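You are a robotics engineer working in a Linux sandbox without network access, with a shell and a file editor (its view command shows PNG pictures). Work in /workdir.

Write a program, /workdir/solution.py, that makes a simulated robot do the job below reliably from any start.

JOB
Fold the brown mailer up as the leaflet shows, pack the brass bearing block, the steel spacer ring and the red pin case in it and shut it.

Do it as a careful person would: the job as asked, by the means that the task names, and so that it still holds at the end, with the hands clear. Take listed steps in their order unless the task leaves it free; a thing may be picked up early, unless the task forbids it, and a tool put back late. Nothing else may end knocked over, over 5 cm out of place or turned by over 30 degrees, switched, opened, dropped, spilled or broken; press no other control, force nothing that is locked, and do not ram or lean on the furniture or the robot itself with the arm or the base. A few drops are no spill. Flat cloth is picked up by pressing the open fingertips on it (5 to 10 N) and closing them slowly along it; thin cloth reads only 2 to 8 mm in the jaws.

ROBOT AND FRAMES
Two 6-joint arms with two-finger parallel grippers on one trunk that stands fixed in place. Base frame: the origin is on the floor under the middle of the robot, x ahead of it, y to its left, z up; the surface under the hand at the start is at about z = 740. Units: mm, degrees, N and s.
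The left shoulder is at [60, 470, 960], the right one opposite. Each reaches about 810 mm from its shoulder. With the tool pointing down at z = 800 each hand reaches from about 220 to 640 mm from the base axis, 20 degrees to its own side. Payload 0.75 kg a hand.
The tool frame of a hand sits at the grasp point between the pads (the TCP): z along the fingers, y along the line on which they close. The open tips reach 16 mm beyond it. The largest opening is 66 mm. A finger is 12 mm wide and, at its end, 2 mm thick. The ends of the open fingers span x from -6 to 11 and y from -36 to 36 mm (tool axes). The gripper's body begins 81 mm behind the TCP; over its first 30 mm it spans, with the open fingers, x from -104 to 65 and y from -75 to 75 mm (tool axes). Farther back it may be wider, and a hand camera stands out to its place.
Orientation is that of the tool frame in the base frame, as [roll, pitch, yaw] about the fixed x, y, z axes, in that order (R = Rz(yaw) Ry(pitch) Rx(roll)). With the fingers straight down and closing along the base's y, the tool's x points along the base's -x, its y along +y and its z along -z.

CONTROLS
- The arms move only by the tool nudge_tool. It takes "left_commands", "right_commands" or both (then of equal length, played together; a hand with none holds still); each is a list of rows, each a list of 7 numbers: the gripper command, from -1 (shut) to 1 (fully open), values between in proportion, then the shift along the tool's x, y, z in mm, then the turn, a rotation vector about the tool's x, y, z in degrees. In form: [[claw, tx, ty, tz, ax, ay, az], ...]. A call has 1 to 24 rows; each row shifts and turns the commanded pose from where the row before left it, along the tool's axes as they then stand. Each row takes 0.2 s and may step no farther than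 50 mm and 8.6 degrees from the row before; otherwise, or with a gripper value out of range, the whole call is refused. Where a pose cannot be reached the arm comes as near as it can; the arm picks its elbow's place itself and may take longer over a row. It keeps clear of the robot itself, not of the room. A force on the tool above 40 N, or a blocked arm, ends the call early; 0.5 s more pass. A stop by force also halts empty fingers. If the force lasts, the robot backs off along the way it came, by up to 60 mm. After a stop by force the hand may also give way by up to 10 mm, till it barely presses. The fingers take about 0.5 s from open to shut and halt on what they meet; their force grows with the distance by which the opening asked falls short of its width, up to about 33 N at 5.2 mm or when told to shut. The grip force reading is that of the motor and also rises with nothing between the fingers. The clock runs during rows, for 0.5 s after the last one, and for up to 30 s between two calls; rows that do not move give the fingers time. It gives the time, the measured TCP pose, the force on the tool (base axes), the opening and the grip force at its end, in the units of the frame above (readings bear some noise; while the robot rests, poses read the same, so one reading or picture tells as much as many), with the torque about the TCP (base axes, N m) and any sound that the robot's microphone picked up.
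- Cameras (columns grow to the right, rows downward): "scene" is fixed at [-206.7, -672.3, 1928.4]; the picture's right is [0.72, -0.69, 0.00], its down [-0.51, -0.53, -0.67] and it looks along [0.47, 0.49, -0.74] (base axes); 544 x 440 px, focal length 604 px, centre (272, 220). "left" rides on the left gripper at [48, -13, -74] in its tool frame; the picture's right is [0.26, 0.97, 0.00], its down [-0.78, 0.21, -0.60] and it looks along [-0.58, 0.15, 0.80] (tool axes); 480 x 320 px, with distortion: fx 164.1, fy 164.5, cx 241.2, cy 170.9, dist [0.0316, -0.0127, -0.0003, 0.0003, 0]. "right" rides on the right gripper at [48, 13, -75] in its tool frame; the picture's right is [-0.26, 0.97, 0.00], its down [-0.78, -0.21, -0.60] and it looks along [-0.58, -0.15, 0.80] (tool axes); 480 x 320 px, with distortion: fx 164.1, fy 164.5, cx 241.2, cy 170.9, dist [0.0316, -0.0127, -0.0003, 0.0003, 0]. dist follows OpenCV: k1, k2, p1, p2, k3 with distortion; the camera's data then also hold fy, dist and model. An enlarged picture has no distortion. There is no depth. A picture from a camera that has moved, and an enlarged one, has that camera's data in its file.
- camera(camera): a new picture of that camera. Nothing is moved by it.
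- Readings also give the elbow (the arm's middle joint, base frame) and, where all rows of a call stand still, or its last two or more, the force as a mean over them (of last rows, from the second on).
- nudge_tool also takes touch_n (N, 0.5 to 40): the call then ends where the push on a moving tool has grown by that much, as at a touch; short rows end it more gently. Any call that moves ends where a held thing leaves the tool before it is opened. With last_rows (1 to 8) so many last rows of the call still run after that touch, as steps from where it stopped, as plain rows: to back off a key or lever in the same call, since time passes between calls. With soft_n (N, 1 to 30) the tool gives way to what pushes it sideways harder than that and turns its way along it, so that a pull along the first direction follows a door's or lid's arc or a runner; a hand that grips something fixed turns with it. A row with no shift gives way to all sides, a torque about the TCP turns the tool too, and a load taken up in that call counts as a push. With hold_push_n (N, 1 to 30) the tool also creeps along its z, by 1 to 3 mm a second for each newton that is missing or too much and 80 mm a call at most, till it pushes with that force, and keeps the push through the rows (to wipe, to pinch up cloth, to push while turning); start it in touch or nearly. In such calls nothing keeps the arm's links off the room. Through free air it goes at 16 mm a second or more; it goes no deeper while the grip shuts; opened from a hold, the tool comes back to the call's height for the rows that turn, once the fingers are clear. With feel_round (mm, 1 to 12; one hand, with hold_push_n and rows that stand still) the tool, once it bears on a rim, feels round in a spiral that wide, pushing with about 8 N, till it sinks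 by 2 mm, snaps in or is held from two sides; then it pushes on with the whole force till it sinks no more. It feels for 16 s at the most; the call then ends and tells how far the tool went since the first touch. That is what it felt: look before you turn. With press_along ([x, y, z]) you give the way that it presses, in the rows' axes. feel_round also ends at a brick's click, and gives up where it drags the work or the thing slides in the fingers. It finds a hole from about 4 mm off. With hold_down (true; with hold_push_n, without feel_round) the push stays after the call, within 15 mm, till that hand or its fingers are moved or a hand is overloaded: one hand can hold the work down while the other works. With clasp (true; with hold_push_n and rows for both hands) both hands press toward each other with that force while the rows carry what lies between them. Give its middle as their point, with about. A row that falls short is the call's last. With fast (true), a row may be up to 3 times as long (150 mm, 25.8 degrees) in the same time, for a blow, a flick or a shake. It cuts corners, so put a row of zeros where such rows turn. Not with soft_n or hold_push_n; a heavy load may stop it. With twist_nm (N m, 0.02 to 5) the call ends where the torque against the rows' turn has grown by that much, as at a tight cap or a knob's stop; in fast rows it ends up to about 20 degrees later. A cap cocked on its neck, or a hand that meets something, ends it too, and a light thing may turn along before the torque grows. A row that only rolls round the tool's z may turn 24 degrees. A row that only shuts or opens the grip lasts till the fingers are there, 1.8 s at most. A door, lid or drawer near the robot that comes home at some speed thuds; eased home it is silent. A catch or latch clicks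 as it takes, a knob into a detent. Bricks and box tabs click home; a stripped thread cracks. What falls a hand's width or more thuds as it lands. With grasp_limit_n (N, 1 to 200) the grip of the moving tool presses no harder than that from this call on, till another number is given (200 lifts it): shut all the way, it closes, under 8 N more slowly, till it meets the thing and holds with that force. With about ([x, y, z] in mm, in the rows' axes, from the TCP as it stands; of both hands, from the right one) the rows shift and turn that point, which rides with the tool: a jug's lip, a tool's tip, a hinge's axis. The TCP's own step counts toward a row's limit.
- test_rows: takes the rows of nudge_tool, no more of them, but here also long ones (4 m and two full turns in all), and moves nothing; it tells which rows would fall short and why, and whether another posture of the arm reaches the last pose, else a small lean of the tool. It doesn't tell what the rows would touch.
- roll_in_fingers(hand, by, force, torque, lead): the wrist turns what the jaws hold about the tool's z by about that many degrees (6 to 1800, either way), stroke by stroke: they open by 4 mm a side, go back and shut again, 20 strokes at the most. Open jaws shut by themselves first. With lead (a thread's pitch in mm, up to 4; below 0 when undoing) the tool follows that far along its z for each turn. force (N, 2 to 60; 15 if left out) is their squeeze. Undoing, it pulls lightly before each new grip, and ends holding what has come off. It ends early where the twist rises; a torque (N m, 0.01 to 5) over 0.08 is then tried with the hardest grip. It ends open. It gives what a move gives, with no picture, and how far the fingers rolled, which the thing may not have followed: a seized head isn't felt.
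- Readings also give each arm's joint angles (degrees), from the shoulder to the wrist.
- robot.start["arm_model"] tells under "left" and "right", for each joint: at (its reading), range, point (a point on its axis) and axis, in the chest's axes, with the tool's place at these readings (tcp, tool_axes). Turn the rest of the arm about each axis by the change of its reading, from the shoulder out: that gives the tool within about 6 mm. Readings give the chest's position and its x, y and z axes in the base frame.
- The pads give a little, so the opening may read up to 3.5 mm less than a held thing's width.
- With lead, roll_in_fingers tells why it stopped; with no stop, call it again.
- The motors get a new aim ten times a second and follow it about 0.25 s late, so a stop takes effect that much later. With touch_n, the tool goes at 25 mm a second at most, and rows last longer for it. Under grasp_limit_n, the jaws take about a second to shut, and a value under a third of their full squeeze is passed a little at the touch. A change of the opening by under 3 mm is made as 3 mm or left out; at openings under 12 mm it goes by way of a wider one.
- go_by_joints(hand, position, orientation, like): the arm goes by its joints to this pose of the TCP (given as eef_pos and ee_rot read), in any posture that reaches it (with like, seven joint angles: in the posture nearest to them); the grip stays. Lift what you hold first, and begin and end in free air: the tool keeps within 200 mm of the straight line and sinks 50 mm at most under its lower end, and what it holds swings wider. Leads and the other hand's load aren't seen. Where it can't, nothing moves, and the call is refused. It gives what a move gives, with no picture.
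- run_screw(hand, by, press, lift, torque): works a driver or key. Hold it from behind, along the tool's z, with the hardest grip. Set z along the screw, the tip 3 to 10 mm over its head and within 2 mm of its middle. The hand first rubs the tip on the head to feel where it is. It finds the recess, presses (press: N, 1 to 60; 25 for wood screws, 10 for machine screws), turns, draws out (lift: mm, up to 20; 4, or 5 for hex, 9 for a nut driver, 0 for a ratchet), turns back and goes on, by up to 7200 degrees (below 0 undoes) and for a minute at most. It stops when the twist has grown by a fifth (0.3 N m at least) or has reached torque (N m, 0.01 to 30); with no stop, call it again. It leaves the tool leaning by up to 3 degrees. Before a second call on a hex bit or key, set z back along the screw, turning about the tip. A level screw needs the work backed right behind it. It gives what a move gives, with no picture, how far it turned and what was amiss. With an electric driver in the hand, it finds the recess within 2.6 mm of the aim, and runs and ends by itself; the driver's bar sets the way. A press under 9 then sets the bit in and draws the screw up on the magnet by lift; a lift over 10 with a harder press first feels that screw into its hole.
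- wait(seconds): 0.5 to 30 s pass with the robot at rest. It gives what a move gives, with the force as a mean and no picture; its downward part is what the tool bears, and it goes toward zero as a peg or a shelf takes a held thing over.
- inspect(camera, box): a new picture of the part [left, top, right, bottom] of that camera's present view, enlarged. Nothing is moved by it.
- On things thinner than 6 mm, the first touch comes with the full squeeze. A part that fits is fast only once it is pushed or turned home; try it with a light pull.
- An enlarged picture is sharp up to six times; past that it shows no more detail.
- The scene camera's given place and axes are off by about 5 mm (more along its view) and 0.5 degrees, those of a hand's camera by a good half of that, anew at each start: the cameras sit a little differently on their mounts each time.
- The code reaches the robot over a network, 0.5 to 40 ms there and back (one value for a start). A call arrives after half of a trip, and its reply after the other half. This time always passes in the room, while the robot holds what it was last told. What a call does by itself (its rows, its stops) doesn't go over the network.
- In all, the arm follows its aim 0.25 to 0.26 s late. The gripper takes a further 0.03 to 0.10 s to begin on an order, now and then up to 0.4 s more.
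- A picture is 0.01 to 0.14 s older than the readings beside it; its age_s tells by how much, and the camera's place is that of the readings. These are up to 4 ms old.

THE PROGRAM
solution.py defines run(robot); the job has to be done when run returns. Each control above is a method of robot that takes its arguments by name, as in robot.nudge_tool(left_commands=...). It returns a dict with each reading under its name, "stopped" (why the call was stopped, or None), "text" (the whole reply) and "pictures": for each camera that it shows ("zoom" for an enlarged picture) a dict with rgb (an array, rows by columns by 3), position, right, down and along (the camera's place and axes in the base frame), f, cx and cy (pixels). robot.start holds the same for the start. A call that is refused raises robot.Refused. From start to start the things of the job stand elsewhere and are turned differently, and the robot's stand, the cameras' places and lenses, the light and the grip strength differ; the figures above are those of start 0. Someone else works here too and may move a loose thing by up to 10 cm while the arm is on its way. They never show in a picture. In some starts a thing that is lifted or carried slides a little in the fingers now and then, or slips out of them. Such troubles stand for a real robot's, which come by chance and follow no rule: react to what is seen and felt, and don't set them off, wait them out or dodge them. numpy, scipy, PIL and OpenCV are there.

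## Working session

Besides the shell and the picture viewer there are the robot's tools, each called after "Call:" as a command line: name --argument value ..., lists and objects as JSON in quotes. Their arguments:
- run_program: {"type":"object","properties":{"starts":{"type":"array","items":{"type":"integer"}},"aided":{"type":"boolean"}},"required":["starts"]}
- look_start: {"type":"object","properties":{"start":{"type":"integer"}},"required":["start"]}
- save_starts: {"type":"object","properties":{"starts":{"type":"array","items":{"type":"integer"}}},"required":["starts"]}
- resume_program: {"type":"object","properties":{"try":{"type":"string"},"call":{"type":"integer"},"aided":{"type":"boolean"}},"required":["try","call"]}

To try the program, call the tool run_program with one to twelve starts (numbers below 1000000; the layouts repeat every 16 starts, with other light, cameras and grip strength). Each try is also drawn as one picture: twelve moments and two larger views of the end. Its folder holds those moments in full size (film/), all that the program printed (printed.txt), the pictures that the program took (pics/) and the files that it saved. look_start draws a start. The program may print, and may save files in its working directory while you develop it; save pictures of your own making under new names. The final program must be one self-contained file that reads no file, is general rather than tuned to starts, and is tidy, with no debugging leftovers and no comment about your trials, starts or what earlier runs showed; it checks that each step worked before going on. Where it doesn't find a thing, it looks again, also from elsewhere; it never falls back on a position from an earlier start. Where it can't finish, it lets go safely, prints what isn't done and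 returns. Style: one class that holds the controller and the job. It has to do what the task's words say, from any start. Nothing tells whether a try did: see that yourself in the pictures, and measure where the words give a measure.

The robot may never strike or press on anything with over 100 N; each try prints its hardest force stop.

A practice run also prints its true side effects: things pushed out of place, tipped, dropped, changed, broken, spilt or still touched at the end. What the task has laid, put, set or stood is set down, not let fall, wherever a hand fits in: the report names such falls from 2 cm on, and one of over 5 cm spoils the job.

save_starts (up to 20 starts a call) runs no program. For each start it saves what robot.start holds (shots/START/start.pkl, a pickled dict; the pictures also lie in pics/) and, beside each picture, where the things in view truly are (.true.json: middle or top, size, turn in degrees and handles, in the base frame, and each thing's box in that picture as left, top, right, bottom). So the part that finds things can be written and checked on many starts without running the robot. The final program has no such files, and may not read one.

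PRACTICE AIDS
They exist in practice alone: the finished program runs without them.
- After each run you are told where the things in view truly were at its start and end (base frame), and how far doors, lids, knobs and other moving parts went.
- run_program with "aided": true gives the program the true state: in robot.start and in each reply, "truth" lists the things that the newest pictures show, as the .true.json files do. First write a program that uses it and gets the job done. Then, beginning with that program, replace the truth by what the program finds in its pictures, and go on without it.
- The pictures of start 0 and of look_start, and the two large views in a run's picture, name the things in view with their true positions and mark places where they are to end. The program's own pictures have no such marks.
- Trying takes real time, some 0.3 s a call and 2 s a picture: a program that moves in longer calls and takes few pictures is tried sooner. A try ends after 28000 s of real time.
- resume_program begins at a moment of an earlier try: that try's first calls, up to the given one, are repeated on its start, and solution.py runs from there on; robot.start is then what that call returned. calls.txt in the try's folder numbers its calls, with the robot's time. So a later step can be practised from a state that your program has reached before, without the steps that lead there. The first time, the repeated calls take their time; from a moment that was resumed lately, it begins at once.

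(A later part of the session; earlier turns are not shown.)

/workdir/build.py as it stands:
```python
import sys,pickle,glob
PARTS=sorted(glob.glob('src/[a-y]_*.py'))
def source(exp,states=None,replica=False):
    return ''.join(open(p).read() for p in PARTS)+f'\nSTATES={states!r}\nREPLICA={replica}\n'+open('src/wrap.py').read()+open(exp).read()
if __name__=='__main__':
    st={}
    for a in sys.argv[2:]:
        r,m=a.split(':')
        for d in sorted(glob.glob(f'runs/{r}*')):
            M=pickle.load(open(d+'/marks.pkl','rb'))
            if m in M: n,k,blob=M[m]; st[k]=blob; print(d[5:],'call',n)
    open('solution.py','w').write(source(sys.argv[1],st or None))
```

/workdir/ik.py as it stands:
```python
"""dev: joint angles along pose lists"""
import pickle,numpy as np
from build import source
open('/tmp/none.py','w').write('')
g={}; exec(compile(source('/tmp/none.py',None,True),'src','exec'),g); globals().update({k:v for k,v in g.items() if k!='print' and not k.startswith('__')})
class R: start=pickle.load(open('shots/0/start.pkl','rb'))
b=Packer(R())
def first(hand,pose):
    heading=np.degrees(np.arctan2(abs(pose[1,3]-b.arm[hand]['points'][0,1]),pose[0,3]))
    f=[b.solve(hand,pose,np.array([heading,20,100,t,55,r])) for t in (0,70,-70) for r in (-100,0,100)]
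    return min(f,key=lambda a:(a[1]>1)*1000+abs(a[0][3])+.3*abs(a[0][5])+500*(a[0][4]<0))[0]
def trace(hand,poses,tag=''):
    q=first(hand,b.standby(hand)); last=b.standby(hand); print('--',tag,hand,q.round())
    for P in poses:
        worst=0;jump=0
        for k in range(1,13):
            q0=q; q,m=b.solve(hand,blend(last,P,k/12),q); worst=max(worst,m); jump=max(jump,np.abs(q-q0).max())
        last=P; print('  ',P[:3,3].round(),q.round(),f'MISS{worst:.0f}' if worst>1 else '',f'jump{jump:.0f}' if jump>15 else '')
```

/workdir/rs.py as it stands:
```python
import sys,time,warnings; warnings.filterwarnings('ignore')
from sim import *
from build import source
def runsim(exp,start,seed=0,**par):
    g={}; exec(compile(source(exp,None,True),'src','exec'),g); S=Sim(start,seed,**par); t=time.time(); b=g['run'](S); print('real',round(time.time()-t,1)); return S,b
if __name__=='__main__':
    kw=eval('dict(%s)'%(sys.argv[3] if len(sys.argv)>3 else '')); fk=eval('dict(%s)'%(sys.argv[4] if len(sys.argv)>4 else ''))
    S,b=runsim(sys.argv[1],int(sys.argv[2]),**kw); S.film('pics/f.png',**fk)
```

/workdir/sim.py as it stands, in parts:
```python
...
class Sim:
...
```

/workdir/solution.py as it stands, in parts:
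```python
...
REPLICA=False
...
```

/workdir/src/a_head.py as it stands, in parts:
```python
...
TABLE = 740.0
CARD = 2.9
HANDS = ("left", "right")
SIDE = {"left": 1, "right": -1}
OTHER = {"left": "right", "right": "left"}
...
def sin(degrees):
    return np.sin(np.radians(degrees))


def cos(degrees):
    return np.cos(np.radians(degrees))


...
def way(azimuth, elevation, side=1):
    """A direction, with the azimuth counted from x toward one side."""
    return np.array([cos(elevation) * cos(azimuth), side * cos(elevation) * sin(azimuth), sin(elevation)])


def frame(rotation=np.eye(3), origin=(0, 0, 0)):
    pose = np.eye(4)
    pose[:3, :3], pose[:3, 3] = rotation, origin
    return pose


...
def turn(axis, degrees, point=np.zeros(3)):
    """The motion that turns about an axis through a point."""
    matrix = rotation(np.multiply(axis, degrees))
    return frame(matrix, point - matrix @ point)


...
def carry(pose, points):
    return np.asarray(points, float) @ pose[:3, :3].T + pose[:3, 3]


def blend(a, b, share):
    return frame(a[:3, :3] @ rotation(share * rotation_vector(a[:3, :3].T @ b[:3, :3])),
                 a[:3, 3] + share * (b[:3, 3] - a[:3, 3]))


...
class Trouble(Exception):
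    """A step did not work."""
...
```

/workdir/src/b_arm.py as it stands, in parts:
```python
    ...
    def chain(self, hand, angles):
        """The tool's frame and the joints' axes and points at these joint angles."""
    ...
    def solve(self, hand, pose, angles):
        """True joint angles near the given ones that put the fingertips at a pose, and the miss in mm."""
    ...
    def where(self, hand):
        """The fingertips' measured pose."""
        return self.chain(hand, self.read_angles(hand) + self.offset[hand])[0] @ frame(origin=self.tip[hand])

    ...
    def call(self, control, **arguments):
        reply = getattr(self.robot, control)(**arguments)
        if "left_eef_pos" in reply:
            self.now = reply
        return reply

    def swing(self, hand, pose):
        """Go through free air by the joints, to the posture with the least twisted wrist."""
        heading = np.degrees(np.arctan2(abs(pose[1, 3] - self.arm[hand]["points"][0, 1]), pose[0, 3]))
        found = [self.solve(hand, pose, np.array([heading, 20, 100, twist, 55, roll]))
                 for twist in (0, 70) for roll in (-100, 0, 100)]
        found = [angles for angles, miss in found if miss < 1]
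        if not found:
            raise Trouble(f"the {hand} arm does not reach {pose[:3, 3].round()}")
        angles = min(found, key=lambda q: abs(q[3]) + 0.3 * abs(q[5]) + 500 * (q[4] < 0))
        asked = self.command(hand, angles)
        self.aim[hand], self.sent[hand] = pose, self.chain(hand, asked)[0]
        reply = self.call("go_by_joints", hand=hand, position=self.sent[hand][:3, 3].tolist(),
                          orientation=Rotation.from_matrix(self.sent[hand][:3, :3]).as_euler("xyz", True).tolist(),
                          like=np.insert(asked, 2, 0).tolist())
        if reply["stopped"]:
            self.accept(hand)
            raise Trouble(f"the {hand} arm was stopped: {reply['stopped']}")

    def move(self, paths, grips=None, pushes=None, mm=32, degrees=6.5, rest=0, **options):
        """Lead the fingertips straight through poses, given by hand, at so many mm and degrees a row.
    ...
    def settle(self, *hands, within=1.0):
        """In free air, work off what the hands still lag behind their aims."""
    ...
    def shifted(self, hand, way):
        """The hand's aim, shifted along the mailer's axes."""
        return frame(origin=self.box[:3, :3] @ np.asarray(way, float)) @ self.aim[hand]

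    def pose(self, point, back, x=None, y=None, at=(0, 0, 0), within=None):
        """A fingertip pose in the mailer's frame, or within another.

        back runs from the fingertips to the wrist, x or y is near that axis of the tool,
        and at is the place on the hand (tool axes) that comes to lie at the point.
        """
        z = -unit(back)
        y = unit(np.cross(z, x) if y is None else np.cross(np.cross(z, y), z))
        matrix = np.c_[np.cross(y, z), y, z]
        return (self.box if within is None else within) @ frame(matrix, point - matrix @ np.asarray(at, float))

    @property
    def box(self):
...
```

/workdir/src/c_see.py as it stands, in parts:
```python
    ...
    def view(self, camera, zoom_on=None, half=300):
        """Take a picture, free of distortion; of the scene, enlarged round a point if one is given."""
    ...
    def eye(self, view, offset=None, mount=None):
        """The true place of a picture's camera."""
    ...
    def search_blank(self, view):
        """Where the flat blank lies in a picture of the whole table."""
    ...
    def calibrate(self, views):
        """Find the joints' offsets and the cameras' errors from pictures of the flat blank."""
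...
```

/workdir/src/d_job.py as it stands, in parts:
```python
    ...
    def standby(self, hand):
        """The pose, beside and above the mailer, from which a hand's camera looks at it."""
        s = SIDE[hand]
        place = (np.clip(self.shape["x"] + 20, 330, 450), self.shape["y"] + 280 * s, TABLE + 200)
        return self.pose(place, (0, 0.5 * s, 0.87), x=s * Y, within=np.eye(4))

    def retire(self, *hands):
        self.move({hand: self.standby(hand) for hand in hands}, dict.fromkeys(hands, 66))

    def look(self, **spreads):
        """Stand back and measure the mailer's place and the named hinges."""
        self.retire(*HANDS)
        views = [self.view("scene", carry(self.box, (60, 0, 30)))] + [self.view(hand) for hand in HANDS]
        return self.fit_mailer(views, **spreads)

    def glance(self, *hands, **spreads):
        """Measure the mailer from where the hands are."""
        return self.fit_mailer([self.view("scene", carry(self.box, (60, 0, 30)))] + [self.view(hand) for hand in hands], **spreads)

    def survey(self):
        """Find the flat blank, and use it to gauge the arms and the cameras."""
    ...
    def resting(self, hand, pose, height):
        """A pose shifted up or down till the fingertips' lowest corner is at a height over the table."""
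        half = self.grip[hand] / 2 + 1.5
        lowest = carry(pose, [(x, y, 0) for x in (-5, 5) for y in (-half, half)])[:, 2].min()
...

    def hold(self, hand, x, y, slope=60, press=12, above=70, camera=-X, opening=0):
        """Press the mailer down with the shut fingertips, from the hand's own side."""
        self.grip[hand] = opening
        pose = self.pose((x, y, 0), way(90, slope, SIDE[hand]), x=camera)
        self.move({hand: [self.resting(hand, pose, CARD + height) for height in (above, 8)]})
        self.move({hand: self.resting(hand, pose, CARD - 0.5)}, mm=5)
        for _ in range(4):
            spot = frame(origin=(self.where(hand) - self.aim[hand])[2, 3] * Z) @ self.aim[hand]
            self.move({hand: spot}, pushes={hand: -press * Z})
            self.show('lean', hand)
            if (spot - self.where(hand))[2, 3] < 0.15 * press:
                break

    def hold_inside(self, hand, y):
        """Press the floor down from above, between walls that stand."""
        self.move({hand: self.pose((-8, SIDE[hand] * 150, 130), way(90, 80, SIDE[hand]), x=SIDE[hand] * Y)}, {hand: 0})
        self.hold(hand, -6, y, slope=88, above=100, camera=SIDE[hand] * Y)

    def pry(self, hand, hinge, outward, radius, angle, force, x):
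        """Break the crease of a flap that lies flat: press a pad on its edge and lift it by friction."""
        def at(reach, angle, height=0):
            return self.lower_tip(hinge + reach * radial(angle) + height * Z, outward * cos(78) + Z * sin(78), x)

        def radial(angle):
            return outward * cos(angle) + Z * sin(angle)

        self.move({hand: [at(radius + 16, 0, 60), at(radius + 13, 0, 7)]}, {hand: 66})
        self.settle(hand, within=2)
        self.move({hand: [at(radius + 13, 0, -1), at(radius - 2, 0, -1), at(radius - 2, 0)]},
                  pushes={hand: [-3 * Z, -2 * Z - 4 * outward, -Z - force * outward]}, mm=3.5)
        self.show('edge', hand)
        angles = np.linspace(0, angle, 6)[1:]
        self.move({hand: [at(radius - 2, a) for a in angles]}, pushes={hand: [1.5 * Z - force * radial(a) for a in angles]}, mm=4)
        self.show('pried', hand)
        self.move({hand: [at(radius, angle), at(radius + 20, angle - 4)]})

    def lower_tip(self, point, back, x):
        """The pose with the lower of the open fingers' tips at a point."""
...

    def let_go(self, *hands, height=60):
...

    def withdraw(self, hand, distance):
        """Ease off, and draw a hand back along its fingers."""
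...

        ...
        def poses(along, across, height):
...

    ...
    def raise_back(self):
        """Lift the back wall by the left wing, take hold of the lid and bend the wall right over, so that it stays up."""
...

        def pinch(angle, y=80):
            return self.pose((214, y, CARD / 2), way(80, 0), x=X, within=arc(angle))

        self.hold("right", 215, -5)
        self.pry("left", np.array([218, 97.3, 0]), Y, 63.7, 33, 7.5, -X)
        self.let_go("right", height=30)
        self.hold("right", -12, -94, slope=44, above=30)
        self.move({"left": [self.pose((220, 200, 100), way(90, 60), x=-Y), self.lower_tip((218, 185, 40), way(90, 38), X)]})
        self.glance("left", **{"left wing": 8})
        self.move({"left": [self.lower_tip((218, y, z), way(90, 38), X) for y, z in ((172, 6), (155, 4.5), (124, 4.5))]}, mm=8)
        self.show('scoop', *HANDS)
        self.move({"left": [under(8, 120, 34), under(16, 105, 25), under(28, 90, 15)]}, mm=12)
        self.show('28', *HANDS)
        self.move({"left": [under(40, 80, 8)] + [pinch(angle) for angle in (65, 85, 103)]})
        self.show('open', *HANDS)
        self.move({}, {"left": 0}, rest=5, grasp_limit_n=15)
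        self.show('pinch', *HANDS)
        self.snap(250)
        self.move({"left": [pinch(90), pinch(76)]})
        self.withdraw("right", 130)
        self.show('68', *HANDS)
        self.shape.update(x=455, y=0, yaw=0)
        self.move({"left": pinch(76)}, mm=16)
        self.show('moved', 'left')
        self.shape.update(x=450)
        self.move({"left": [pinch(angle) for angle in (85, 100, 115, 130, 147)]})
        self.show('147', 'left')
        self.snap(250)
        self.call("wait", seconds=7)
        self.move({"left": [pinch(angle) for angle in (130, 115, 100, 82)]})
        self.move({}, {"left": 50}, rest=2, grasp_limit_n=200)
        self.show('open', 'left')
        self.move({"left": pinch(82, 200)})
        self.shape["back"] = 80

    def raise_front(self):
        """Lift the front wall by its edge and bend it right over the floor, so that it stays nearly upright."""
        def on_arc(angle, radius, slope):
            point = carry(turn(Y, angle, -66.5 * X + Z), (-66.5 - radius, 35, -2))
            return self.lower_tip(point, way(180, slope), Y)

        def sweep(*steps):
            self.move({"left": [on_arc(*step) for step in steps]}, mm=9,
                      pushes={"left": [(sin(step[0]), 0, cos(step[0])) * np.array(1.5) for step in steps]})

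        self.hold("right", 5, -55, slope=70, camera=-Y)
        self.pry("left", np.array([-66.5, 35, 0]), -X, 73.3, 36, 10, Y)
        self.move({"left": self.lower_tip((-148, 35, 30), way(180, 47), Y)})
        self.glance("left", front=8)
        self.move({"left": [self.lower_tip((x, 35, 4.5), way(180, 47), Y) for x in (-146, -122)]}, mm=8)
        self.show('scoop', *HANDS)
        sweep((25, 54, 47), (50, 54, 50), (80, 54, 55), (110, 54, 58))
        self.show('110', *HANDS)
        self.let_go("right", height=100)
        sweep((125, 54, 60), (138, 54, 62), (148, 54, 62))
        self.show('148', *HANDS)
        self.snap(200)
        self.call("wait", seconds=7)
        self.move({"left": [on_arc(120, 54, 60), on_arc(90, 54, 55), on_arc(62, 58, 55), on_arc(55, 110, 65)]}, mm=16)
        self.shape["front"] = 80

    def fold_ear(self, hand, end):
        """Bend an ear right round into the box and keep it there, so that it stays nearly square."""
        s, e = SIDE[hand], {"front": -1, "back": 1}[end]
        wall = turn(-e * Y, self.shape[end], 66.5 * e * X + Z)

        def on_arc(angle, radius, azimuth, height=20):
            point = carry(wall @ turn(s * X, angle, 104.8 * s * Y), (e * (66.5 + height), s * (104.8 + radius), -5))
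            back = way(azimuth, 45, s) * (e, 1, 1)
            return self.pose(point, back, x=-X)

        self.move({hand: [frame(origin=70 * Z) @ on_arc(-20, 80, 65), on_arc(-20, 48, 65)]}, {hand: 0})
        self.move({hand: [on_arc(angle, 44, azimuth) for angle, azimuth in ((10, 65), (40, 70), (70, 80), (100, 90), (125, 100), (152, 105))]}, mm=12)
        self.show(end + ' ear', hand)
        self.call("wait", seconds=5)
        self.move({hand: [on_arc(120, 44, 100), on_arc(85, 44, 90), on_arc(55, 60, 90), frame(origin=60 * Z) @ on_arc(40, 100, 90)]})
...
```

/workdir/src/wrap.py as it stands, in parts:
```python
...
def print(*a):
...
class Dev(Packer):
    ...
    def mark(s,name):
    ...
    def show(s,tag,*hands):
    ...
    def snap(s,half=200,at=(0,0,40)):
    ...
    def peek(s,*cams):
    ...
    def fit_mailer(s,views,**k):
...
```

```bash
cd /workdir
python3 - <<'E'
s=open('/workdir/src/b_arm.py').read()
a=s.index('    def swing'); b=s.index('        asked = self.command')
s=s[:a]+'''    def posture(self, hand, pose):
        """The joint angles with the least twisted wrist that give a pose."""
        heading = np.degrees(np.arctan2(abs(pose[1, 3] - self.arm[hand]["points"][0, 1]), pose[0, 3]))
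        found = [self.solve(hand, pose, np.array([heading, 20, 100, twist, 55, roll]))
                 for twist in (0, 70) for roll in (-110, 0, 110)]
        found = [angles for angles, miss in found if miss < 1]
        if not found:
            raise Trouble(f"the {hand} arm does not reach {pose[:3, 3].round()}")
        return min(found, key=lambda q: abs(q[3]) + 0.3 * abs(q[5]) + 500 * (q[4] < 0))

    def travel(self, poses, grips=None, **options):
        """Go straight through free air, turning the hands the way round that their joints allow."""
        paths = {}
        for hand, pose in poses.items():
            start, end = self.goal[hand], self.posture(hand, pose)
            paths[hand] = [frame(self.chain(hand, start + share * (end - start))[0][:3, :3], blend(self.aim[hand], pose, share)[:3, 3])
                           for share in (1 / 3, 2 / 3)] + [pose]
        self.move(paths, grips, mm=42, degrees=7.8, **options)

    def swing(self, hand, pose):
        """Go through free air by the joints."""
        angles = self.posture(hand, pose)
'''+s[b:]
open('/workdir/src/b_arm.py','w').write(s)
s=open('/workdir/src/d_job.py').read()
s=s.replace('self.move({hand: self.standby(hand) for hand in hands}, dict.fromkeys(hands, 66))','self.travel({hand: self.standby(hand) for hand in hands}, dict.fromkeys(hands, 66))')
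s=s.replace('''        self.move({hand: [self.resting(hand, pose, CARD + height) for height in (above, 8)]})
''','''        self.travel({hand: self.resting(hand, pose, CARD + above)})
        self.move({hand: self.resting(hand, pose, CARD + 8)})
''')
s=s.replace('''        self.move({hand: [at(radius + 16, 0, 60), at(radius + 13, 0, 7)]}, {hand: 66})
''','''        self.travel({hand: at(radius + 16, 0, above)}, {hand: 66})
        self.move({hand: at(radius + 13, 0, 7)})
''').replace('def pry(self, hand, hinge, outward, radius, angle, force, x):','def pry(self, hand, hinge, outward, radius, angle, force, x, above=60):')
s=s.replace('''        self.move({"left": [self.pose((220, 200, 100), way(90, 60), x=-Y), self.lower_tip((218, 185, 40), way(90, 38), X)]})
''','''        self.let_go("left")
        self.travel({"left": self.lower_tip((218, 185, 90), way(90, 50), X)})
        self.move({"left": self.lower_tip((218, 185, 40), way(90, 38), X)})
''')
s=s.replace('self.shape.update(x=455, y=0, yaw=0)','self.shape.update(x=462, y=20, yaw=6)').replace('self.shape.update(x=450)\n','self.shape.update(x=457)\n')
s=s.replace('''        self.shape["back"] = 80
''','''        self.shape.update(back=80, x=448, y=12, yaw=0)
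''')
a=s.index('    def raise_front')
s=s[:a]+'''    def raise_front(self):
        """Lift the front wall by its edge and bend it right over the floor, so that it stays nearly upright."""
        def on_arc(angle, radius, slope):
            point = carry(turn(Y, angle, -66.5 * X + Z), (-66.5 - radius, 30, -2))
            return self.lower_tip(point, way(180, slope), Y)

        def sweep(*steps):
            self.move({"left": [on_arc(*step) for step in steps]}, mm=9,
                      pushes={"left": [(sin(step[0]), 0, cos(step[0])) * np.array(1.5) for step in steps]})

        self.move({"right": self.pose((10, -230, 120), way(90, 55, -1), x=-X)}, {"right": 0})
        self.hold("right", 28, -94, slope=44, above=30, press=14)
        self.glance("left")
        self.travel({"left": self.pose((-130, 120, 150), way(180, 78), x=Y)})
        self.pry("left", np.array([-66.5, -50, 0]), -X, 73.3, 36, 11, Y)
        self.move({"left": [self.lower_tip((-150, -30, 60), way(180, 65), Y), self.lower_tip((-148, 30, 30), way(180, 47), Y)]})
        self.glance("left", front=8)
        self.move({"left": [self.lower_tip((x, 30, 4.5), way(180, 47), Y) for x in (-146, -122)]}, mm=8)
        self.show('scoop', *HANDS)
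        sweep((25, 54, 47), (50, 54, 50), (80, 54, 55), (110, 54, 58), (130, 54, 62), (150, 54, 62))
        self.show('148', *HANDS)
        self.snap(200)
        self.call("wait", seconds=7)
        self.move({"left": [on_arc(120, 54, 60), on_arc(90, 54, 55), on_arc(62, 58, 55), on_arc(55, 130, 70)]}, mm=16)
        self.withdraw("right", 130)
        self.shape["front"] = 80

    def fold_ear(self, hand, end):
        """Bend an ear right round into the box and keep it there, so that it stays nearly square."""
        s, e = SIDE[hand], {"front": -1, "back": 1}[end]
        wall = turn(-e * Y, self.shape[end], 66.5 * e * X + Z)

        def on_arc(angle, radius, azimuth, height=18):
            point = carry(wall @ turn(s * X, angle, 104.8 * s * Y), (e * (66.5 + height), s * (104.8 + radius), -5))
            return self.pose(point, way(azimuth, 45, s) * (e, 1, 1), x=e * X)

        self.travel({hand: frame(origin=70 * Z) @ on_arc(-10, 130, 65)}, {hand: 0})
        self.move({hand: [on_arc(-15, 85, 60), on_arc(-20, 48, 60)]})
        self.move({hand: [on_arc(angle, 44, azimuth) for angle, azimuth in ((10, 60), (40, 70), (70, 80), (100, 90), (125, 100), (152, 105))]}, mm=12)
        self.show(end + ' ear', hand)
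        self.call("wait", seconds=5)
        self.move({hand: [on_arc(120, 44, 100), on_arc(85, 44, 90), on_arc(55, 60, 90), frame(origin=70 * Z) @ on_arc(25, 120, 90)]})
        self.shape[f"{hand} {end} ear"] = 78

'''
s=s.replace('''        self.move({hand: self.pose((-8, SIDE[hand] * 150, 130), way(90, 80, SIDE[hand]), x=SIDE[hand] * Y)}, {hand: 0})
        self.hold(hand, -6, y, slope=88, above=100, camera=SIDE[hand] * Y)''','''        self.hold(hand, -8, y, slope=85, above=110, camera=SIDE[hand] * Y)''')
open('/workdir/src/d_job.py','w').write(s)
E
cat > dev/x3.py <<'E'
def experiment(b):
    if REPLICA: b.survey()
    b.peek('scene'); b.raise_back(); b.show('done',*HANDS); b.look(back=8,lid=5); b.mark('B')
    b.raise_front(); b.look(front=8,back=4); b.mark('D')
    for h in HANDS:
        b.hold_inside(OTHER[h],-70*SIDE[h]); b.glance(h)
        for e in ('front','back'): b.fold_ear(h,e); b.show('done')
        b.let_go(OTHER[h],height=110); b.look(front=5,back=5,**{h+' front ear':10,h+' back ear':10})
    b.mark('E')
E
python3 rs.py dev/x3.py 0 "at=(285,0,0),brk=.6" "az=230,el=25,half=300,calls=(38,100),n=16" 2>&1 | cut -c1-220 | sed -n '/MARK B/,$p' | grep -v lean
```

```text
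MARK B 35
        r_fing1>floor:10.8
        r_fing1>floor:11.1
 48 edge      l[-104 -49  7] e[0.5 1.4 0.2] f[-17 14 -2] q[64 62 45 -12 69 -17] box(3,-0,-1) B75 lbe-3 lw12 rbe-3
        r_fing1>floor:13.6 l_fing-1>table:22.2 l_fing-1>F:11.8
 49 pried     l[-89 -49 51] e[2.3 1.1 1.8] f[-22 33  4] q[63 60 41 -11 75 -19] box(5,-0,-1) F36 B75 lbe-3 lw12 rbe-3
        l_fing-1>F:11.6 r_fing1>floor:14.5
 52 scoop     l[-99 29 26] e[-1.8 -0.9 -1.4] f[-5 14 6] q[71 45 88 -57 52 25] r[26 -93  3] e[1.5 0.3 -0. ] f[-3 -2 16] q[28 55 75 62 49 -20] box(0,0,-0) F15 B75 lbe-3 lw12 rbe-3
        l_fing-1>F:9.3 r_fing1>floor:14.6
 53 148       l[6 28 51] e[-3.2 -2.2 3.9] f[-15 21  9] q[55 48 68 -31 53 -14] r[26 -93  3] e[1.4 0.4 0. ] f[-3 -2 16] q[28 55 75 62 49 -20] box(0,0,-0) F143 B75 lfe-21 lbe-3 lw12 rfe-21 rbe-3
        l_fing-1>F:7.5 r_fing1>floor:15.2
MARK D 58
        l_fing-1>F:6.5 r_fing1>floor:13.4 r_fing-1>floor:2.5
        r_fing1>floor:2.8 r_fing-1>floor:2.8
 66 front ear l[-38 74 21] e[7.6 5.9 -0.9] f[-11 11  7] q[31 43 95 67 45 -19] box(0,-0,-0) F88 B64 lfe143 lbe-3 lw11 rfe-9 rbe-3
        r_fing1>floor:4.2 r_fing-1>floor:4.1 l_fing-1>lfe:0.4 l_fing1>lfe:3.0 l_bracket>lw:2.5
 68 done      box(-0,-0,0) F80 B69 lfe81 lbe-3 lw11 rfe-9 rbe-3
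        l_bracket>lw:0.1 l_fing1>lfe:2.7 r_fing1>floor:4.0 r_fing-1>floor:3.9
 71 back ear  l[65 80 31] e[16.9 11.5 6.5] f[-10 13 11] q[30 43 92 79 26 152] box(0,-1,-0) F80 B46 lfe81 lbe143 lw48 rfe-9 rbe-3 MISS9
        r_fing1>floor:4.8 r_fing-1>floor:4.7 l_rail>lw:8.8 l_fing1>lbe:3.3 l_fing-1>lbe:13.4
 73 done      box(0,-1,-0) F81 B45 lfe81 lbe81 lw49 rfe-9 rbe-3
        l_fing1>lbe:1.4 l_fing-1>lbe:3.9 r_fing1>floor:3.9 r_fing-1>floor:3.9
        r_fing1>floor:3.7 r_fing-1>floor:3.7 l_fing1>floor:3.4 l_fing-1>floor:3.3
 83 front ear r[-37 -73 28] e[8.1 -4.5 5.7] f[-14 -10  6] q[32 49 82 58 54 -14] box(0,0,0) F86 B44 lfe81 lbe81 lw49 rfe143 rbe-3
        l_fing1>floor:4.3 l_fing-1>floor:4.3 r_fing1>rfe:0.7 r_fing-1>rfe:2.1
 85 done      box(-0,0,-0) F80 B44 lfe81 lbe81 lw49 rfe82 rbe-3
        l_fing1>floor:4.5 l_fing-1>floor:4.4 r_fing-1>rfe:1.7
Traceback (most recent call last):
  File "src", line 825, in run
  File "src", line 835, in experiment
  File "src", line 747, in fold_ear
  File "src", line 222, in travel
  File "src", line 215, in posture
Trouble: the right arm does not reach [ 576. -210.  803.]

time 181.8899999994456
real 19.4
```

```bash
cd /workdir && python3 - <<'E'
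s=open('src/b_arm.py').read()
a=s.index('    def pose(self'); b=s.index('    @property')
s=s[:a]+'''    def pose(self, hand, point, azimuth, elevation, roll, within=None):
        """A fingertip pose in the mailer's frame (or within another), with y counted toward the hand's own side.

        Azimuth and elevation point from the fingertips to the wrist. At roll 0 the hand's camera is
        underneath, at 90 it is on the side toward which the azimuth grows.
        """
        s = SIDE[hand]
        z = -way(azimuth, elevation, s)
        x = cos(roll) * way(azimuth, elevation - 90, s) + sin(roll) * way(azimuth + 90, 0, s)
        return (self.box if within is None else within) @ frame(np.c_[x, np.cross(z, x), z], np.multiply(point, (1, s, 1)))

'''+s[b:]
open('src/b_arm.py','w').write(s)
E
cat > src/d_job.py <<'E'
    # ------------------------------------------------------- basic handlings

    def standby(self, hand):
        """The pose, beside and above the mailer, from which a hand's camera looks at it."""
        centre = frame(origin=(np.clip(self.shape["x"], 310, 430), self.shape["y"], TABLE))
        return self.pose(hand, (20, 280, 200), 90, 60, 0, centre)

    def retire(self, *hands):
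        self.travel({hand: self.standby(hand) for hand in hands}, dict.fromkeys(hands, 66))

    def look(self, **spreads):
        """Stand back and measure the mailer's place and the named hinges."""
        self.retire(*HANDS)
        return self.glance(*HANDS, **spreads)

    def glance(self, *hands, **spreads):
        """Measure the mailer from where the hands are."""
        return self.fit_mailer([self.view("scene", carry(self.box, (60, 0, 30)))] + [self.view(hand) for hand in hands], **spreads)

    def survey(self):
        """Find the flat blank, and use it to gauge the arms and the cameras."""
        for hand in HANDS:
            self.swing(hand, self.pose(hand, (320, 480, 1020), 90, 90, 90, np.eye(4)))
        found = self.search_blank(self.view("scene"))
        if not found:
            raise Trouble("the blank is not to be seen")
        self.shape.update(found)
        views = [self.view("scene", carry(self.box, (80, 0, 0)), 310)]
        self.fit_mailer(views)
        centre = frame(origin=(max(self.shape["x"], 290), self.shape["y"], TABLE))
        for stance in (((70, 210, 170), 90, 81, 90), ((160, 150, 120), 60, 39, 110), ((30, 210, 110), 90, 39, 90),
                       ((90, 170, 130), 90, 57, 0), ((70, 150, 140), 153, 64, -106)):
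            self.move({hand: self.pose(hand, *stance, centre) for hand in HANDS}, rest=1)
            views += [self.view(hand) for hand in HANDS]
        self.calibrate(views)

    def resting(self, hand, pose, height):
        """A pose shifted up or down till the fingertips' lowest corner is at a height over the table."""
        half = self.grip[hand] / 2 + 1.5
        lowest = carry(pose, [(x, y, 0) for x in (-5, 5) for y in (-half, half)])[:, 2].min()
        return frame(origin=(TABLE + height - lowest) * Z) @ pose

    def lower_tip(self, hand, *stance):
        """The pose with the lower of the open fingers' tips at a point."""
        pose = self.pose(hand, *stance)
        return pose @ frame(origin=34 * np.sign(pose[2, 1]) * Y)

    def hold(self, hand, x, y, elevation, roll, press=12, above=70):
        """Press the mailer down with the shut fingertips, from the hand's own side."""
        self.grip[hand] = 0
        pose = self.pose(hand, (x, y, 0), 90, elevation, roll)
        self.travel({hand: self.resting(hand, pose, CARD + above)})
        self.move({hand: self.resting(hand, pose, CARD + 8)})
        self.move({hand: self.resting(hand, pose, CARD - 0.5)}, mm=5)
        for _ in range(4):
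            spot = frame(origin=(self.where(hand) - self.aim[hand])[2, 3] * Z) @ self.aim[hand]
            self.move({hand: spot}, pushes={hand: -press * Z})
            if (spot - self.where(hand))[2, 3] < 0.15 * press:
                break

    def pry(self, hand, hinge, azimuth, radius, angle, force, roll, above=60):
        """Break the crease of a flap that lies flat: press a pad on its edge and lift it by friction."""
        def at(reach, angle, height=0):
            return self.lower_tip(hand, hinge + reach * way(azimuth, angle) + height * Z, azimuth, 78, roll)

        def inward(angle):
            return -way(azimuth, angle, SIDE[hand])

        self.travel({hand: at(radius + 16, 0, above)}, {hand: 66})
        self.move({hand: at(radius + 13, 0, 7)})
        self.settle(hand, within=2)
        self.move({hand: [at(radius + 13, 0, -1), at(radius - 2, 0, -1), at(radius - 2, 0)]},
                  pushes={hand: [-3 * Z, -2 * Z + 4 * inward(0), -Z + force * inward(0)]}, mm=3.5)
        self.show('edge', hand)
        angles = np.linspace(0, angle, 6)[1:]
        self.move({hand: [at(radius - 2, a) for a in angles]}, pushes={hand: [1.5 * Z + force * inward(a) for a in angles]}, mm=4)
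        self.show('pried', hand)
        self.move({hand: [at(radius, angle), at(radius + 20, angle - 4)]})

    def let_go(self, *hands, height=60):
        self.move({hand: [self.aim[hand], self.shifted(hand, height * Z)] for hand in hands})

    def withdraw(self, hand, distance):
        """Ease off, and draw a hand back along its fingers."""
        self.move({hand: [self.aim[hand], self.shifted(hand, 6 * Z), self.shifted(hand, 6 * Z) @ frame(origin=-distance * Z)]})

    def slide(self, x, y, yaw):
        """Slide the flat blank to a place, caged by shut fingertips in the notches between back ears and wings."""
        def poses(along, across, height):
            return {hand: self.resting(hand, self.pose(hand, (along, across, 0), 80, 73, 10), height) for hand in HANDS}

        self.grip = dict.fromkeys(HANDS, 0)
        self.travel(poses(148, 138, 60))
        self.move(poses(148, 138, 8))
        self.settle(*HANDS, within=1.5)
        self.move(poses(148, 138, -1), mm=4)
        self.move(poses(142.5, 113, -1), mm=5)
        self.show('in', *HANDS)
        start = dict(self.shape)
        for share in np.linspace(0, 1, 5)[1:]:
            self.shape.update(x=start["x"] + min(1, 2 * share) * (x - start["x"]), y=start["y"] + share * (y - start["y"]),
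                              yaw=start["yaw"] + share * (yaw - start["yaw"]))
            self.move(poses(142.5, 113, -1), mm=10, degrees=3)
        self.move({hand: [poses(145, 125, 4)[hand], poses(146, 132, 60)[hand]] for hand in HANDS})

    # ------------------------------------------------------------------- job

    def raise_back(self):
        """Lift the back wall by the left wing, take hold of the lid and bend the wall right over, so that it stays up."""
        def arc(angle):
            return self.box @ turn(-Y, angle, (66.5, 0, CARD / 2))

        def under(y, z, elevation, angle=0):
            return arc(angle) @ np.linalg.inv(self.box) @ self.lower_tip("left", (218, y, z), 90, elevation, -90)

        def pinch(angle, y=80):
            return self.pose("left", (214, y, CARD / 2), 80, 0, -90, arc(angle))

        self.hold("right", 215, 5, 60, 90)
        self.pry("left", np.array([218, 97.3, 0]), 90, 63.7, 33, 7.5, 90)
        self.let_go(*HANDS, height=40)
        self.hold("right", -12, 94, 44, 90, above=30)
        self.travel({"left": under(185, 90, 50)})
        self.move({"left": under(185, 40, 38)})
        self.glance("left", **{"left wing": 8})
        self.move({"left": [under(172, 6, 38), under(155, 4.5, 38), under(124, 4.5, 38)]}, mm=8)
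        self.move({"left": [under(120, -1, 34, 8), under(105, -1, 25, 16), under(90, -1, 15, 28)]}, mm=12)
        self.show('28', *HANDS)
        self.move({"left": [under(80, -1, 8, 40)] + [pinch(angle) for angle in (65, 85, 103)]})
        self.move({}, {"left": 0}, rest=5, grasp_limit_n=15)
        self.show('pinch', *HANDS)
        self.move({"left": [pinch(90), pinch(76)]})
        self.withdraw("right", 130)
        self.shape.update(x=462, y=15, yaw=6)
        self.move({"left": pinch(76)}, mm=16)
        self.shape.update(x=457)
        self.move({"left": [pinch(angle) for angle in (85, 100, 115, 130, 147)]})
        self.show('147', 'left')
        self.call("wait", seconds=7)
        self.move({"left": [pinch(angle) for angle in (130, 115, 100, 82)]})
        self.move({}, {"left": 50}, rest=2, grasp_limit_n=200)
        self.move({"left": pinch(82, 200)})
        self.shape.update(back=80, x=448, y=5, yaw=0)

    def raise_front(self):
        """Lift the front wall by its edge and bend it right over the floor, so that it stays nearly upright."""
        def at(x, z, elevation):
            return self.lower_tip("left", (x, 30, z), 180, elevation, -90)

        def on_arc(angle, radius, elevation):
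            x, _, z = carry(turn(Y, angle, -66.5 * X + Z), (-66.5 - radius, 0, -2))
            return at(x, z, elevation)

        self.hold("right", -8, 38, 65, 0, press=14, above=90)
        self.glance("left")
        self.pry("left", np.array([-66.5, 15, 0]), 180, 73.3, 36, 11, -90, above=110)
        self.move({"left": at(-148, 30, 47)})
        self.let_go("right", height=40)
        self.hold("right", 28, 94, 44, 90, above=40)
        self.glance("left", front=8)
        self.move({"left": [at(-146, 4.5, 47), at(-122, 4.5, 47)]}, mm=8)
        self.show('scoop', *HANDS)
        sweep = ((25, 54, 47), (50, 54, 50), (80, 54, 55), (110, 54, 58), (130, 54, 62), (150, 54, 62))
        self.move({"left": [on_arc(*step) for step in sweep]}, mm=9, pushes={"left": [1.5 * way(0, 90 - step[0]) for step in sweep]})
        self.show('148', *HANDS)
        self.snap(200)
        self.call("wait", seconds=7)
        self.move({"left": [on_arc(120, 54, 60), on_arc(90, 54, 55), on_arc(62, 58, 55), on_arc(55, 130, 70)]}, mm=16)
        self.withdraw("right", 130)
        self.shape["front"] = 80

E
cat > clr.py <<'E'
"""dev: clearance of hand poses in the replica"""
import warnings; warnings.filterwarnings('ignore')
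from ik import *
import sim,mujoco
S=sim.Sim(0,at=(450,0,0)); m,d=S.m,S.d
SH={'front':'F','back':'B','lid':'lid','tuck':'tuck'}
for _s in HANDS:
    for n,k in (('outer','O'),('top','T'),('inner','I'),('front ear','fe'),('back ear','be'),('wing','w')): SH[_s+' '+n]=_s[0]+k
GR={h:[i for i,n in enumerate(S.gname) if n.startswith(h+'_') and not n.endswith(('_base','_upper'))] for h in HANDS}
ENV=[i for i,n in enumerate(S.gname) if n in sim.PAN or n in ('table','margin','leaflet')]
def put(shape,qs,grips):
    d.joint('floor').qpos=[shape['x']/1e3,shape['y']/1e3,.7414,cos(shape['yaw']/2),0,0,sin(shape['yaw']/2)]
    for n,k in SH.items(): d.joint(k).qpos=np.radians(shape.get(n,0))
    for h,q in qs.items():
        d.qpos[S.qi[h]]=np.radians(q)
        for k in (1,-1): d.joint(f'{h}g{k}').qpos=grips.get(h,0)/2000
    mujoco.mj_kinematics(m,d)
def gaps(h,exempt=(),cap=30):
    o=[]
    for i in GR[h]:
        for j in ENV+GR[OTHER[h]]:
            if '_fing' in S.gname[i] and S.gname[j] in exempt: continue
            if np.linalg.norm(d.geom_xpos[i]-d.geom_xpos[j])-m.geom_rbound[i]-m.geom_rbound[j]>cap/1e3: continue
            g=mujoco.mj_geomDistance(m,d,i,j,cap/1e3,None)*1e3
            if g<cap-.01: o.append((round(g),S.gname[i].split('_')[1]+'>'+S.gname[j]))
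    return sorted(o)
def margin(h,q):
    r=b.arm[h]['range']; return min((q-r[:,0]).min(),(r[:,1]-q).min(),q[4]-12,q[2]-48)
def evaluate(h,steps,other=None,cap=25,verbose=False):
    """steps: (pose, shape changes, grip, exempt panels)"""
    qo=b.posture(OTHER[h],other if other is not None else b.standby(OTHER[h])); worst=[]; q=None
    for P,sh,g,ex in steps:
        try: q,miss=(b.posture(h,P),0) if q is None else b.solve(h,P,q)
        except Trouble: return -99
        put(b.shape|sh,{h:q,OTHER[h]:qo},{h:g}); G=gaps(h,ex,cap)
        worst.append(min([cap,margin(h,q)-3*miss]+[x[0] for x in G]))
        if verbose: print('  ',carry(np.linalg.inv(b.box),P[:3,3]).round(),q.round(),G[:4])
    return min(worst)+.15*np.mean(worst)
def search(f,x,sig,n=300,seed=0):
    r=np.random.default_rng(seed); x=np.array(x,float); best=f(x)
    for i in range(n):
        y=np.round(x+r.normal(0,1,len(x))*sig*r.choice([1,.4,.15])*(r.random(len(x))<.6)); v=f(y)
        if v>best: x,best=y,v
    return x,best
E
cat > t.py <<'E'
from clr import *
import time
b.shape.update(x=448,y=0,yaw=0,front=80,back=80); b.shape['left wing']=12; b.shape['right wing']=12
other=b.pose('right',(-8,75,3),90,85,0)
def steps(x,e,end):
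    o=[]
    for a in (-15,25,65,100,125,143):
        az,el,ro=x[:3]+(x[3:]-x[:3])*(a+15)/158
        wall=turn(-e*Y,82,66.5*e*X+Z); p=carry(wall@turn(X,a,104.8*Y),(e*(66.5+18),104.8+44,-7))
        n=(wall@turn(X,a))[:3,:3]@-Z
        sh={'left '+end+' ear':a}|({'left front ear':80} if e>0 else {})
        ang=np.degrees(np.arcsin(n@way(az,el)))
        o.append((b.pose('left',p,az,el,ro),sh,0,('table','floor','lO','F','B')+(('l'+end[0]+'e',) if ang>(24 if a>50 else 10) else ())))
    return o
for e,end,x0s in ((-1,'front',([130,45,-90,70,45,-90],[130,50,0,60,50,0])),(1,'back',([60,45,90,130,50,0],[60,45,-90,130,50,-90],[60,48,0,130,50,0]))):
  for x0 in x0s:
    t=time.time(); x,v=search(lambda x:evaluate('left',steps(x,e,end),other),x0,np.array([20,10,35]*2),250); print(end,x,v,round(time.time()-t)); evaluate('left',steps(x,e,end),other,verbose=True)
E
python3 t.py
```

```text
front [ 129.   47. -138.   67.   44.  -94.] 6.764611616565878 11
   [-88. 145.  16.] [ 46.  28. 132. 171.  24.  46.] [(5, 'bracket>margin')]
   [-58. 148.  20.] [ 35.  30. 125. 123.  26.  83.] []
   [-33. 130.  24.] [ 30.  35. 112.  88.  34. 114.] [(25, 'rail>lI')]
   [-26. 104.  25.] [ 30.  41. 100.  71.  44. 132.] []
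   [-30.  85.  24.] [ 31.  45.  91.  63.  51. 141.] []
   [-38.  74.  23.] [ 32.  47.  86.  59.  56. 146.] []
front [125.  39.  33.  80.  48.  33.] 14.052396842214526 10
   [-88. 145.  16.] [  42.   31.  135.  164.   38. -142.] [(22, 'rail>table')]
   [-58. 148.  20.] [  33.   32.  127.  130.   32. -125.] [(22, 'fing1>lT'), (24, 'fing1>lI')]
   [-33. 130.  24.] [  30.   35.  114.   97.   33. -102.] []
   [-26. 104.  25.] [ 31.  39. 103.  77.  37. -88.] []
   [-30.  85.  24.] [ 33.  41.  97.  67.  41. -82.] [(22, 'rail>lbe'), (22, 'rail>lw')]
   [-38.  74.  23.] [ 34.  42.  94.  62.  43. -80.] [(13, 'rail>lw'), (24, 'rail>lbe')]
back [ 64.  39.  43. 145.  63. -20.] -6.075 10
   [ 88. 145.  16.] [ 18.  69.  44.  51.  82. -70.] [(-6, 'fing-1>lbe'), (2, 'fing1>lbe'), (16, 'rail>table'), (18, 'rail>lw')]
   [ 58. 148.  20.] [ 20.  49.  82.  59.  53. -87.] [(-4, 'bracket>lw'), (24, 'fing1>lT')]
   [ 33. 130.  24.] [ 29.  40.  98.  65.  30. -90.] [(8, 'bracket>lw'), (22, 'fing1>lw'), (23, 'rail>lw')]
   [ 26. 104.  25.] [ 37.  38.  98.  41.  16. -59.] [(1, 'rail>lw'), (3, 'fing-1>lfe'), (20, 'rail>F'), (20, 'rail>lfe')]
   [30. 85. 24.] [ 42.  40.  91.   3.  19. -17.] [(-2, 'fing-1>lfe'), (0, 'fing1>lfe'), (2, 'rail>lw'), (7, 'rail>F')]
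   [38. 74. 23.] [ 45.  43.  84. -10.  26.  -3.] [(0, 'rail>lw'), (7, 'cam>lfe'), (7, 'rail>right_bracket'), (10, 'rail>F')]
back [  61.   44. -139.  103.   42.  -97.] -4.498130929480431 10
   [ 88. 145.  16.] [ 19.  69.  42.  46.  82. 109.] [(-6, 'fing1>lbe'), (2, 'fing-1>lbe'), (17, 'bracket>table'), (21, 'rail>lw')]
   [ 58. 148.  20.] [ 19.  55.  71.  53.  66. 114.] [(20, 'fing-1>lT'), (21, 'rail>table'), (22, 'fing-1>lI')]
   [ 33. 130.  24.] [ 23.  47.  87.  63.  53. 123.] [(19, 'rail>lI'), (22, 'rail>table')]
   [ 26. 104.  25.] [ 27.  45.  93.  73.  43. 133.] [(15, 'fing1>lfe'), (19, 'cam>lw'), (20, 'rail>lI'), (22, 'fing-1>lfe')]
   [30. 85. 24.] [ 30.  45.  93.  79.  36. 141.] [(8, 'fing1>lfe'), (13, 'fing-1>lfe'), (15, 'cam>lw'), (20, 'rail>lI')]
   [38. 74. 23.] [ 32.  45.  93.  83.  32. 147.] [(9, 'fing-1>lfe'), (9, 'fing1>lfe'), (14, 'cam>lw'), (20, 'rail>lI')]
back [ 65.  34. -56. 120.  45.  23.] -7.294443216624227 11
   [ 88. 145.  16.] [  16.   70.   46.   56.   82. -172.] [(-8, 'fing-1>lbe'), (-8, 'fing1>lbe'), (0, 'rail>table')]
   [ 58. 148.  20.] [  18.   54.   78.   64.   62. -159.] [(18, 'rail>lI'), (20, 'fing-1>lT'), (20, 'rail>lw'), (20, 'rail>table')]
   [ 33. 130.  24.] [  23.   45.   95.   77.   45. -141.] [(12, 'rail>lw')]
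   [ 26. 104.  25.] [  30.   41.  100.   89.   32. -122.] [(12, 'rail>lw'), (14, 'fing-1>lfe'), (25, 'fing1>lw')]
   [30. 85. 24.] [  34.   41.  100.   95.   23. -105.] [(-2, 'fing-1>lfe'), (12, 'rail>lfe'), (13, 'rail>lw'), (14, 'rail>F')]
   [38. 74. 23.] [ 37.  42.  97.  96.  16. -90.] [(-2, 'fing-1>lfe'), (1, 'bracket>lw'), (5, 'rail>lfe'), (13, 'bracket>lid')]
```

```bash
cd /workdir && python3 - <<'E'
s=open('t.py').read()
s=s.replace("(24 if a>50 else 10)","(24 if a>50 else 1)")
a=s.index("for e,end,x0s")
s=s[:a]+'''for e,end,x0s in ((-1,'front',([105,45,-110,70,45,-90],)),(1,'back',([75,44,-139,103,42,-97],[75,44,-110,103,42,-110]))):
  for x0 in x0s:
    t=time.time(); x,v=search(lambda x:evaluate('left',steps(x,e,end),other),x0,np.array([10,5,25]*2),300); print(end,x,v,round(time.time()-t)); evaluate('left',steps(x,e,end),other,verbose=True)
'''
open('t.py','w').write(s)
E
python3 t.py
```

```text
front [ 114.   43. -135.   82.   44.  -93.] 21.3 12
   [-88. 145.  16.] [ 38.  31. 132. 139.  32.  61.] [(18, 'bracket>table'), (18, 'rail>table'), (20, 'bracket>margin')]
   [-58. 148.  20.] [ 31.  32. 124. 113.  33.  86.] [(20, 'rail>table'), (23, 'fing-1>lT'), (25, 'rail>lI')]
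   [-33. 130.  24.] [ 29.  36. 113.  92.  35. 112.] [(21, 'rail>lI'), (23, 'rail>table')]
   [-26. 104.  25.] [ 30.  39. 104.  80.  39. 130.] [(23, 'rail>lI')]
   [-30.  85.  24.] [ 32.  41.  99.  74.  42. 140.] [(25, 'rail>lI')]
   [-38.  74.  23.] [ 33.  42.  97.  72.  43. 146.] []
back [  65.   44. -151.  104.   41.  -76.] 2.3960414776415355 11
   [ 88. 145.  16.] [19. 66. 49. 47. 78. 97.] [(11, 'bracket>table')]
   [ 58. 148.  20.] [ 19.  54.  74.  55.  63. 111.] [(20, 'fing-1>lT'), (21, 'fing-1>lI'), (22, 'rail>table'), (25, 'bracket>table')]
   [ 33. 130.  24.] [ 23.  47.  89.  66.  51. 127.] [(18, 'rail>lI'), (21, 'rail>table')]
   [ 26. 104.  25.] [ 27.  44.  94.  76.  41. 143.] [(15, 'fing1>lfe'), (20, 'fing-1>lfe'), (21, 'rail>lI'), (24, 'rail>table')]
   [30. 85. 24.] [ 30.  44.  95.  83.  36. 156.] [(9, 'fing-1>lfe'), (9, 'fing1>lfe'), (21, 'rail>lI'), (22, 'rail>lw')]
   [38. 74. 23.] [ 32.  45.  94.  87.  32. 165.] [(3, 'fing-1>lfe'), (9, 'rail>lw'), (15, 'fing1>lfe'), (15, 'rail>lid')]
back [  67.   38. -125.  100.   46.  -91.] 4.40217405003711 12
   [ 88. 145.  16.] [ 17.  67.  51.  53.  78. 120.] [(5, 'rail>table'), (14, 'rail>lw'), (15, 'bracket>table')]
   [ 58. 148.  20.] [ 18.  54.  75.  59.  64. 123.] [(12, 'rail>table'), (19, 'rail>lw'), (20, 'fing-1>lT'), (21, 'fing-1>lI')]
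   [ 33. 130.  24.] [ 22.  47.  88.  65.  52. 132.] [(18, 'rail>lI'), (21, 'rail>table')]
   [ 26. 104.  25.] [ 27.  45.  92.  70.  42. 143.] [(15, 'fing1>lfe'), (22, 'fing-1>lfe'), (24, 'cam>lw'), (24, 'rail>lI')]
   [30. 85. 24.] [ 30.  45.  91.  71.  37. 154.] [(11, 'fing1>lfe'), (13, 'fing-1>lfe'), (15, 'cam>lw'), (23, 'fing1>lw')]
   [38. 74. 23.] [ 32.  45.  89.  70.  33. 164.] [(11, 'cam>lw'), (11, 'fing-1>lfe'), (14, 'fing1>lfe'), (18, 'fing1>lw')]
```

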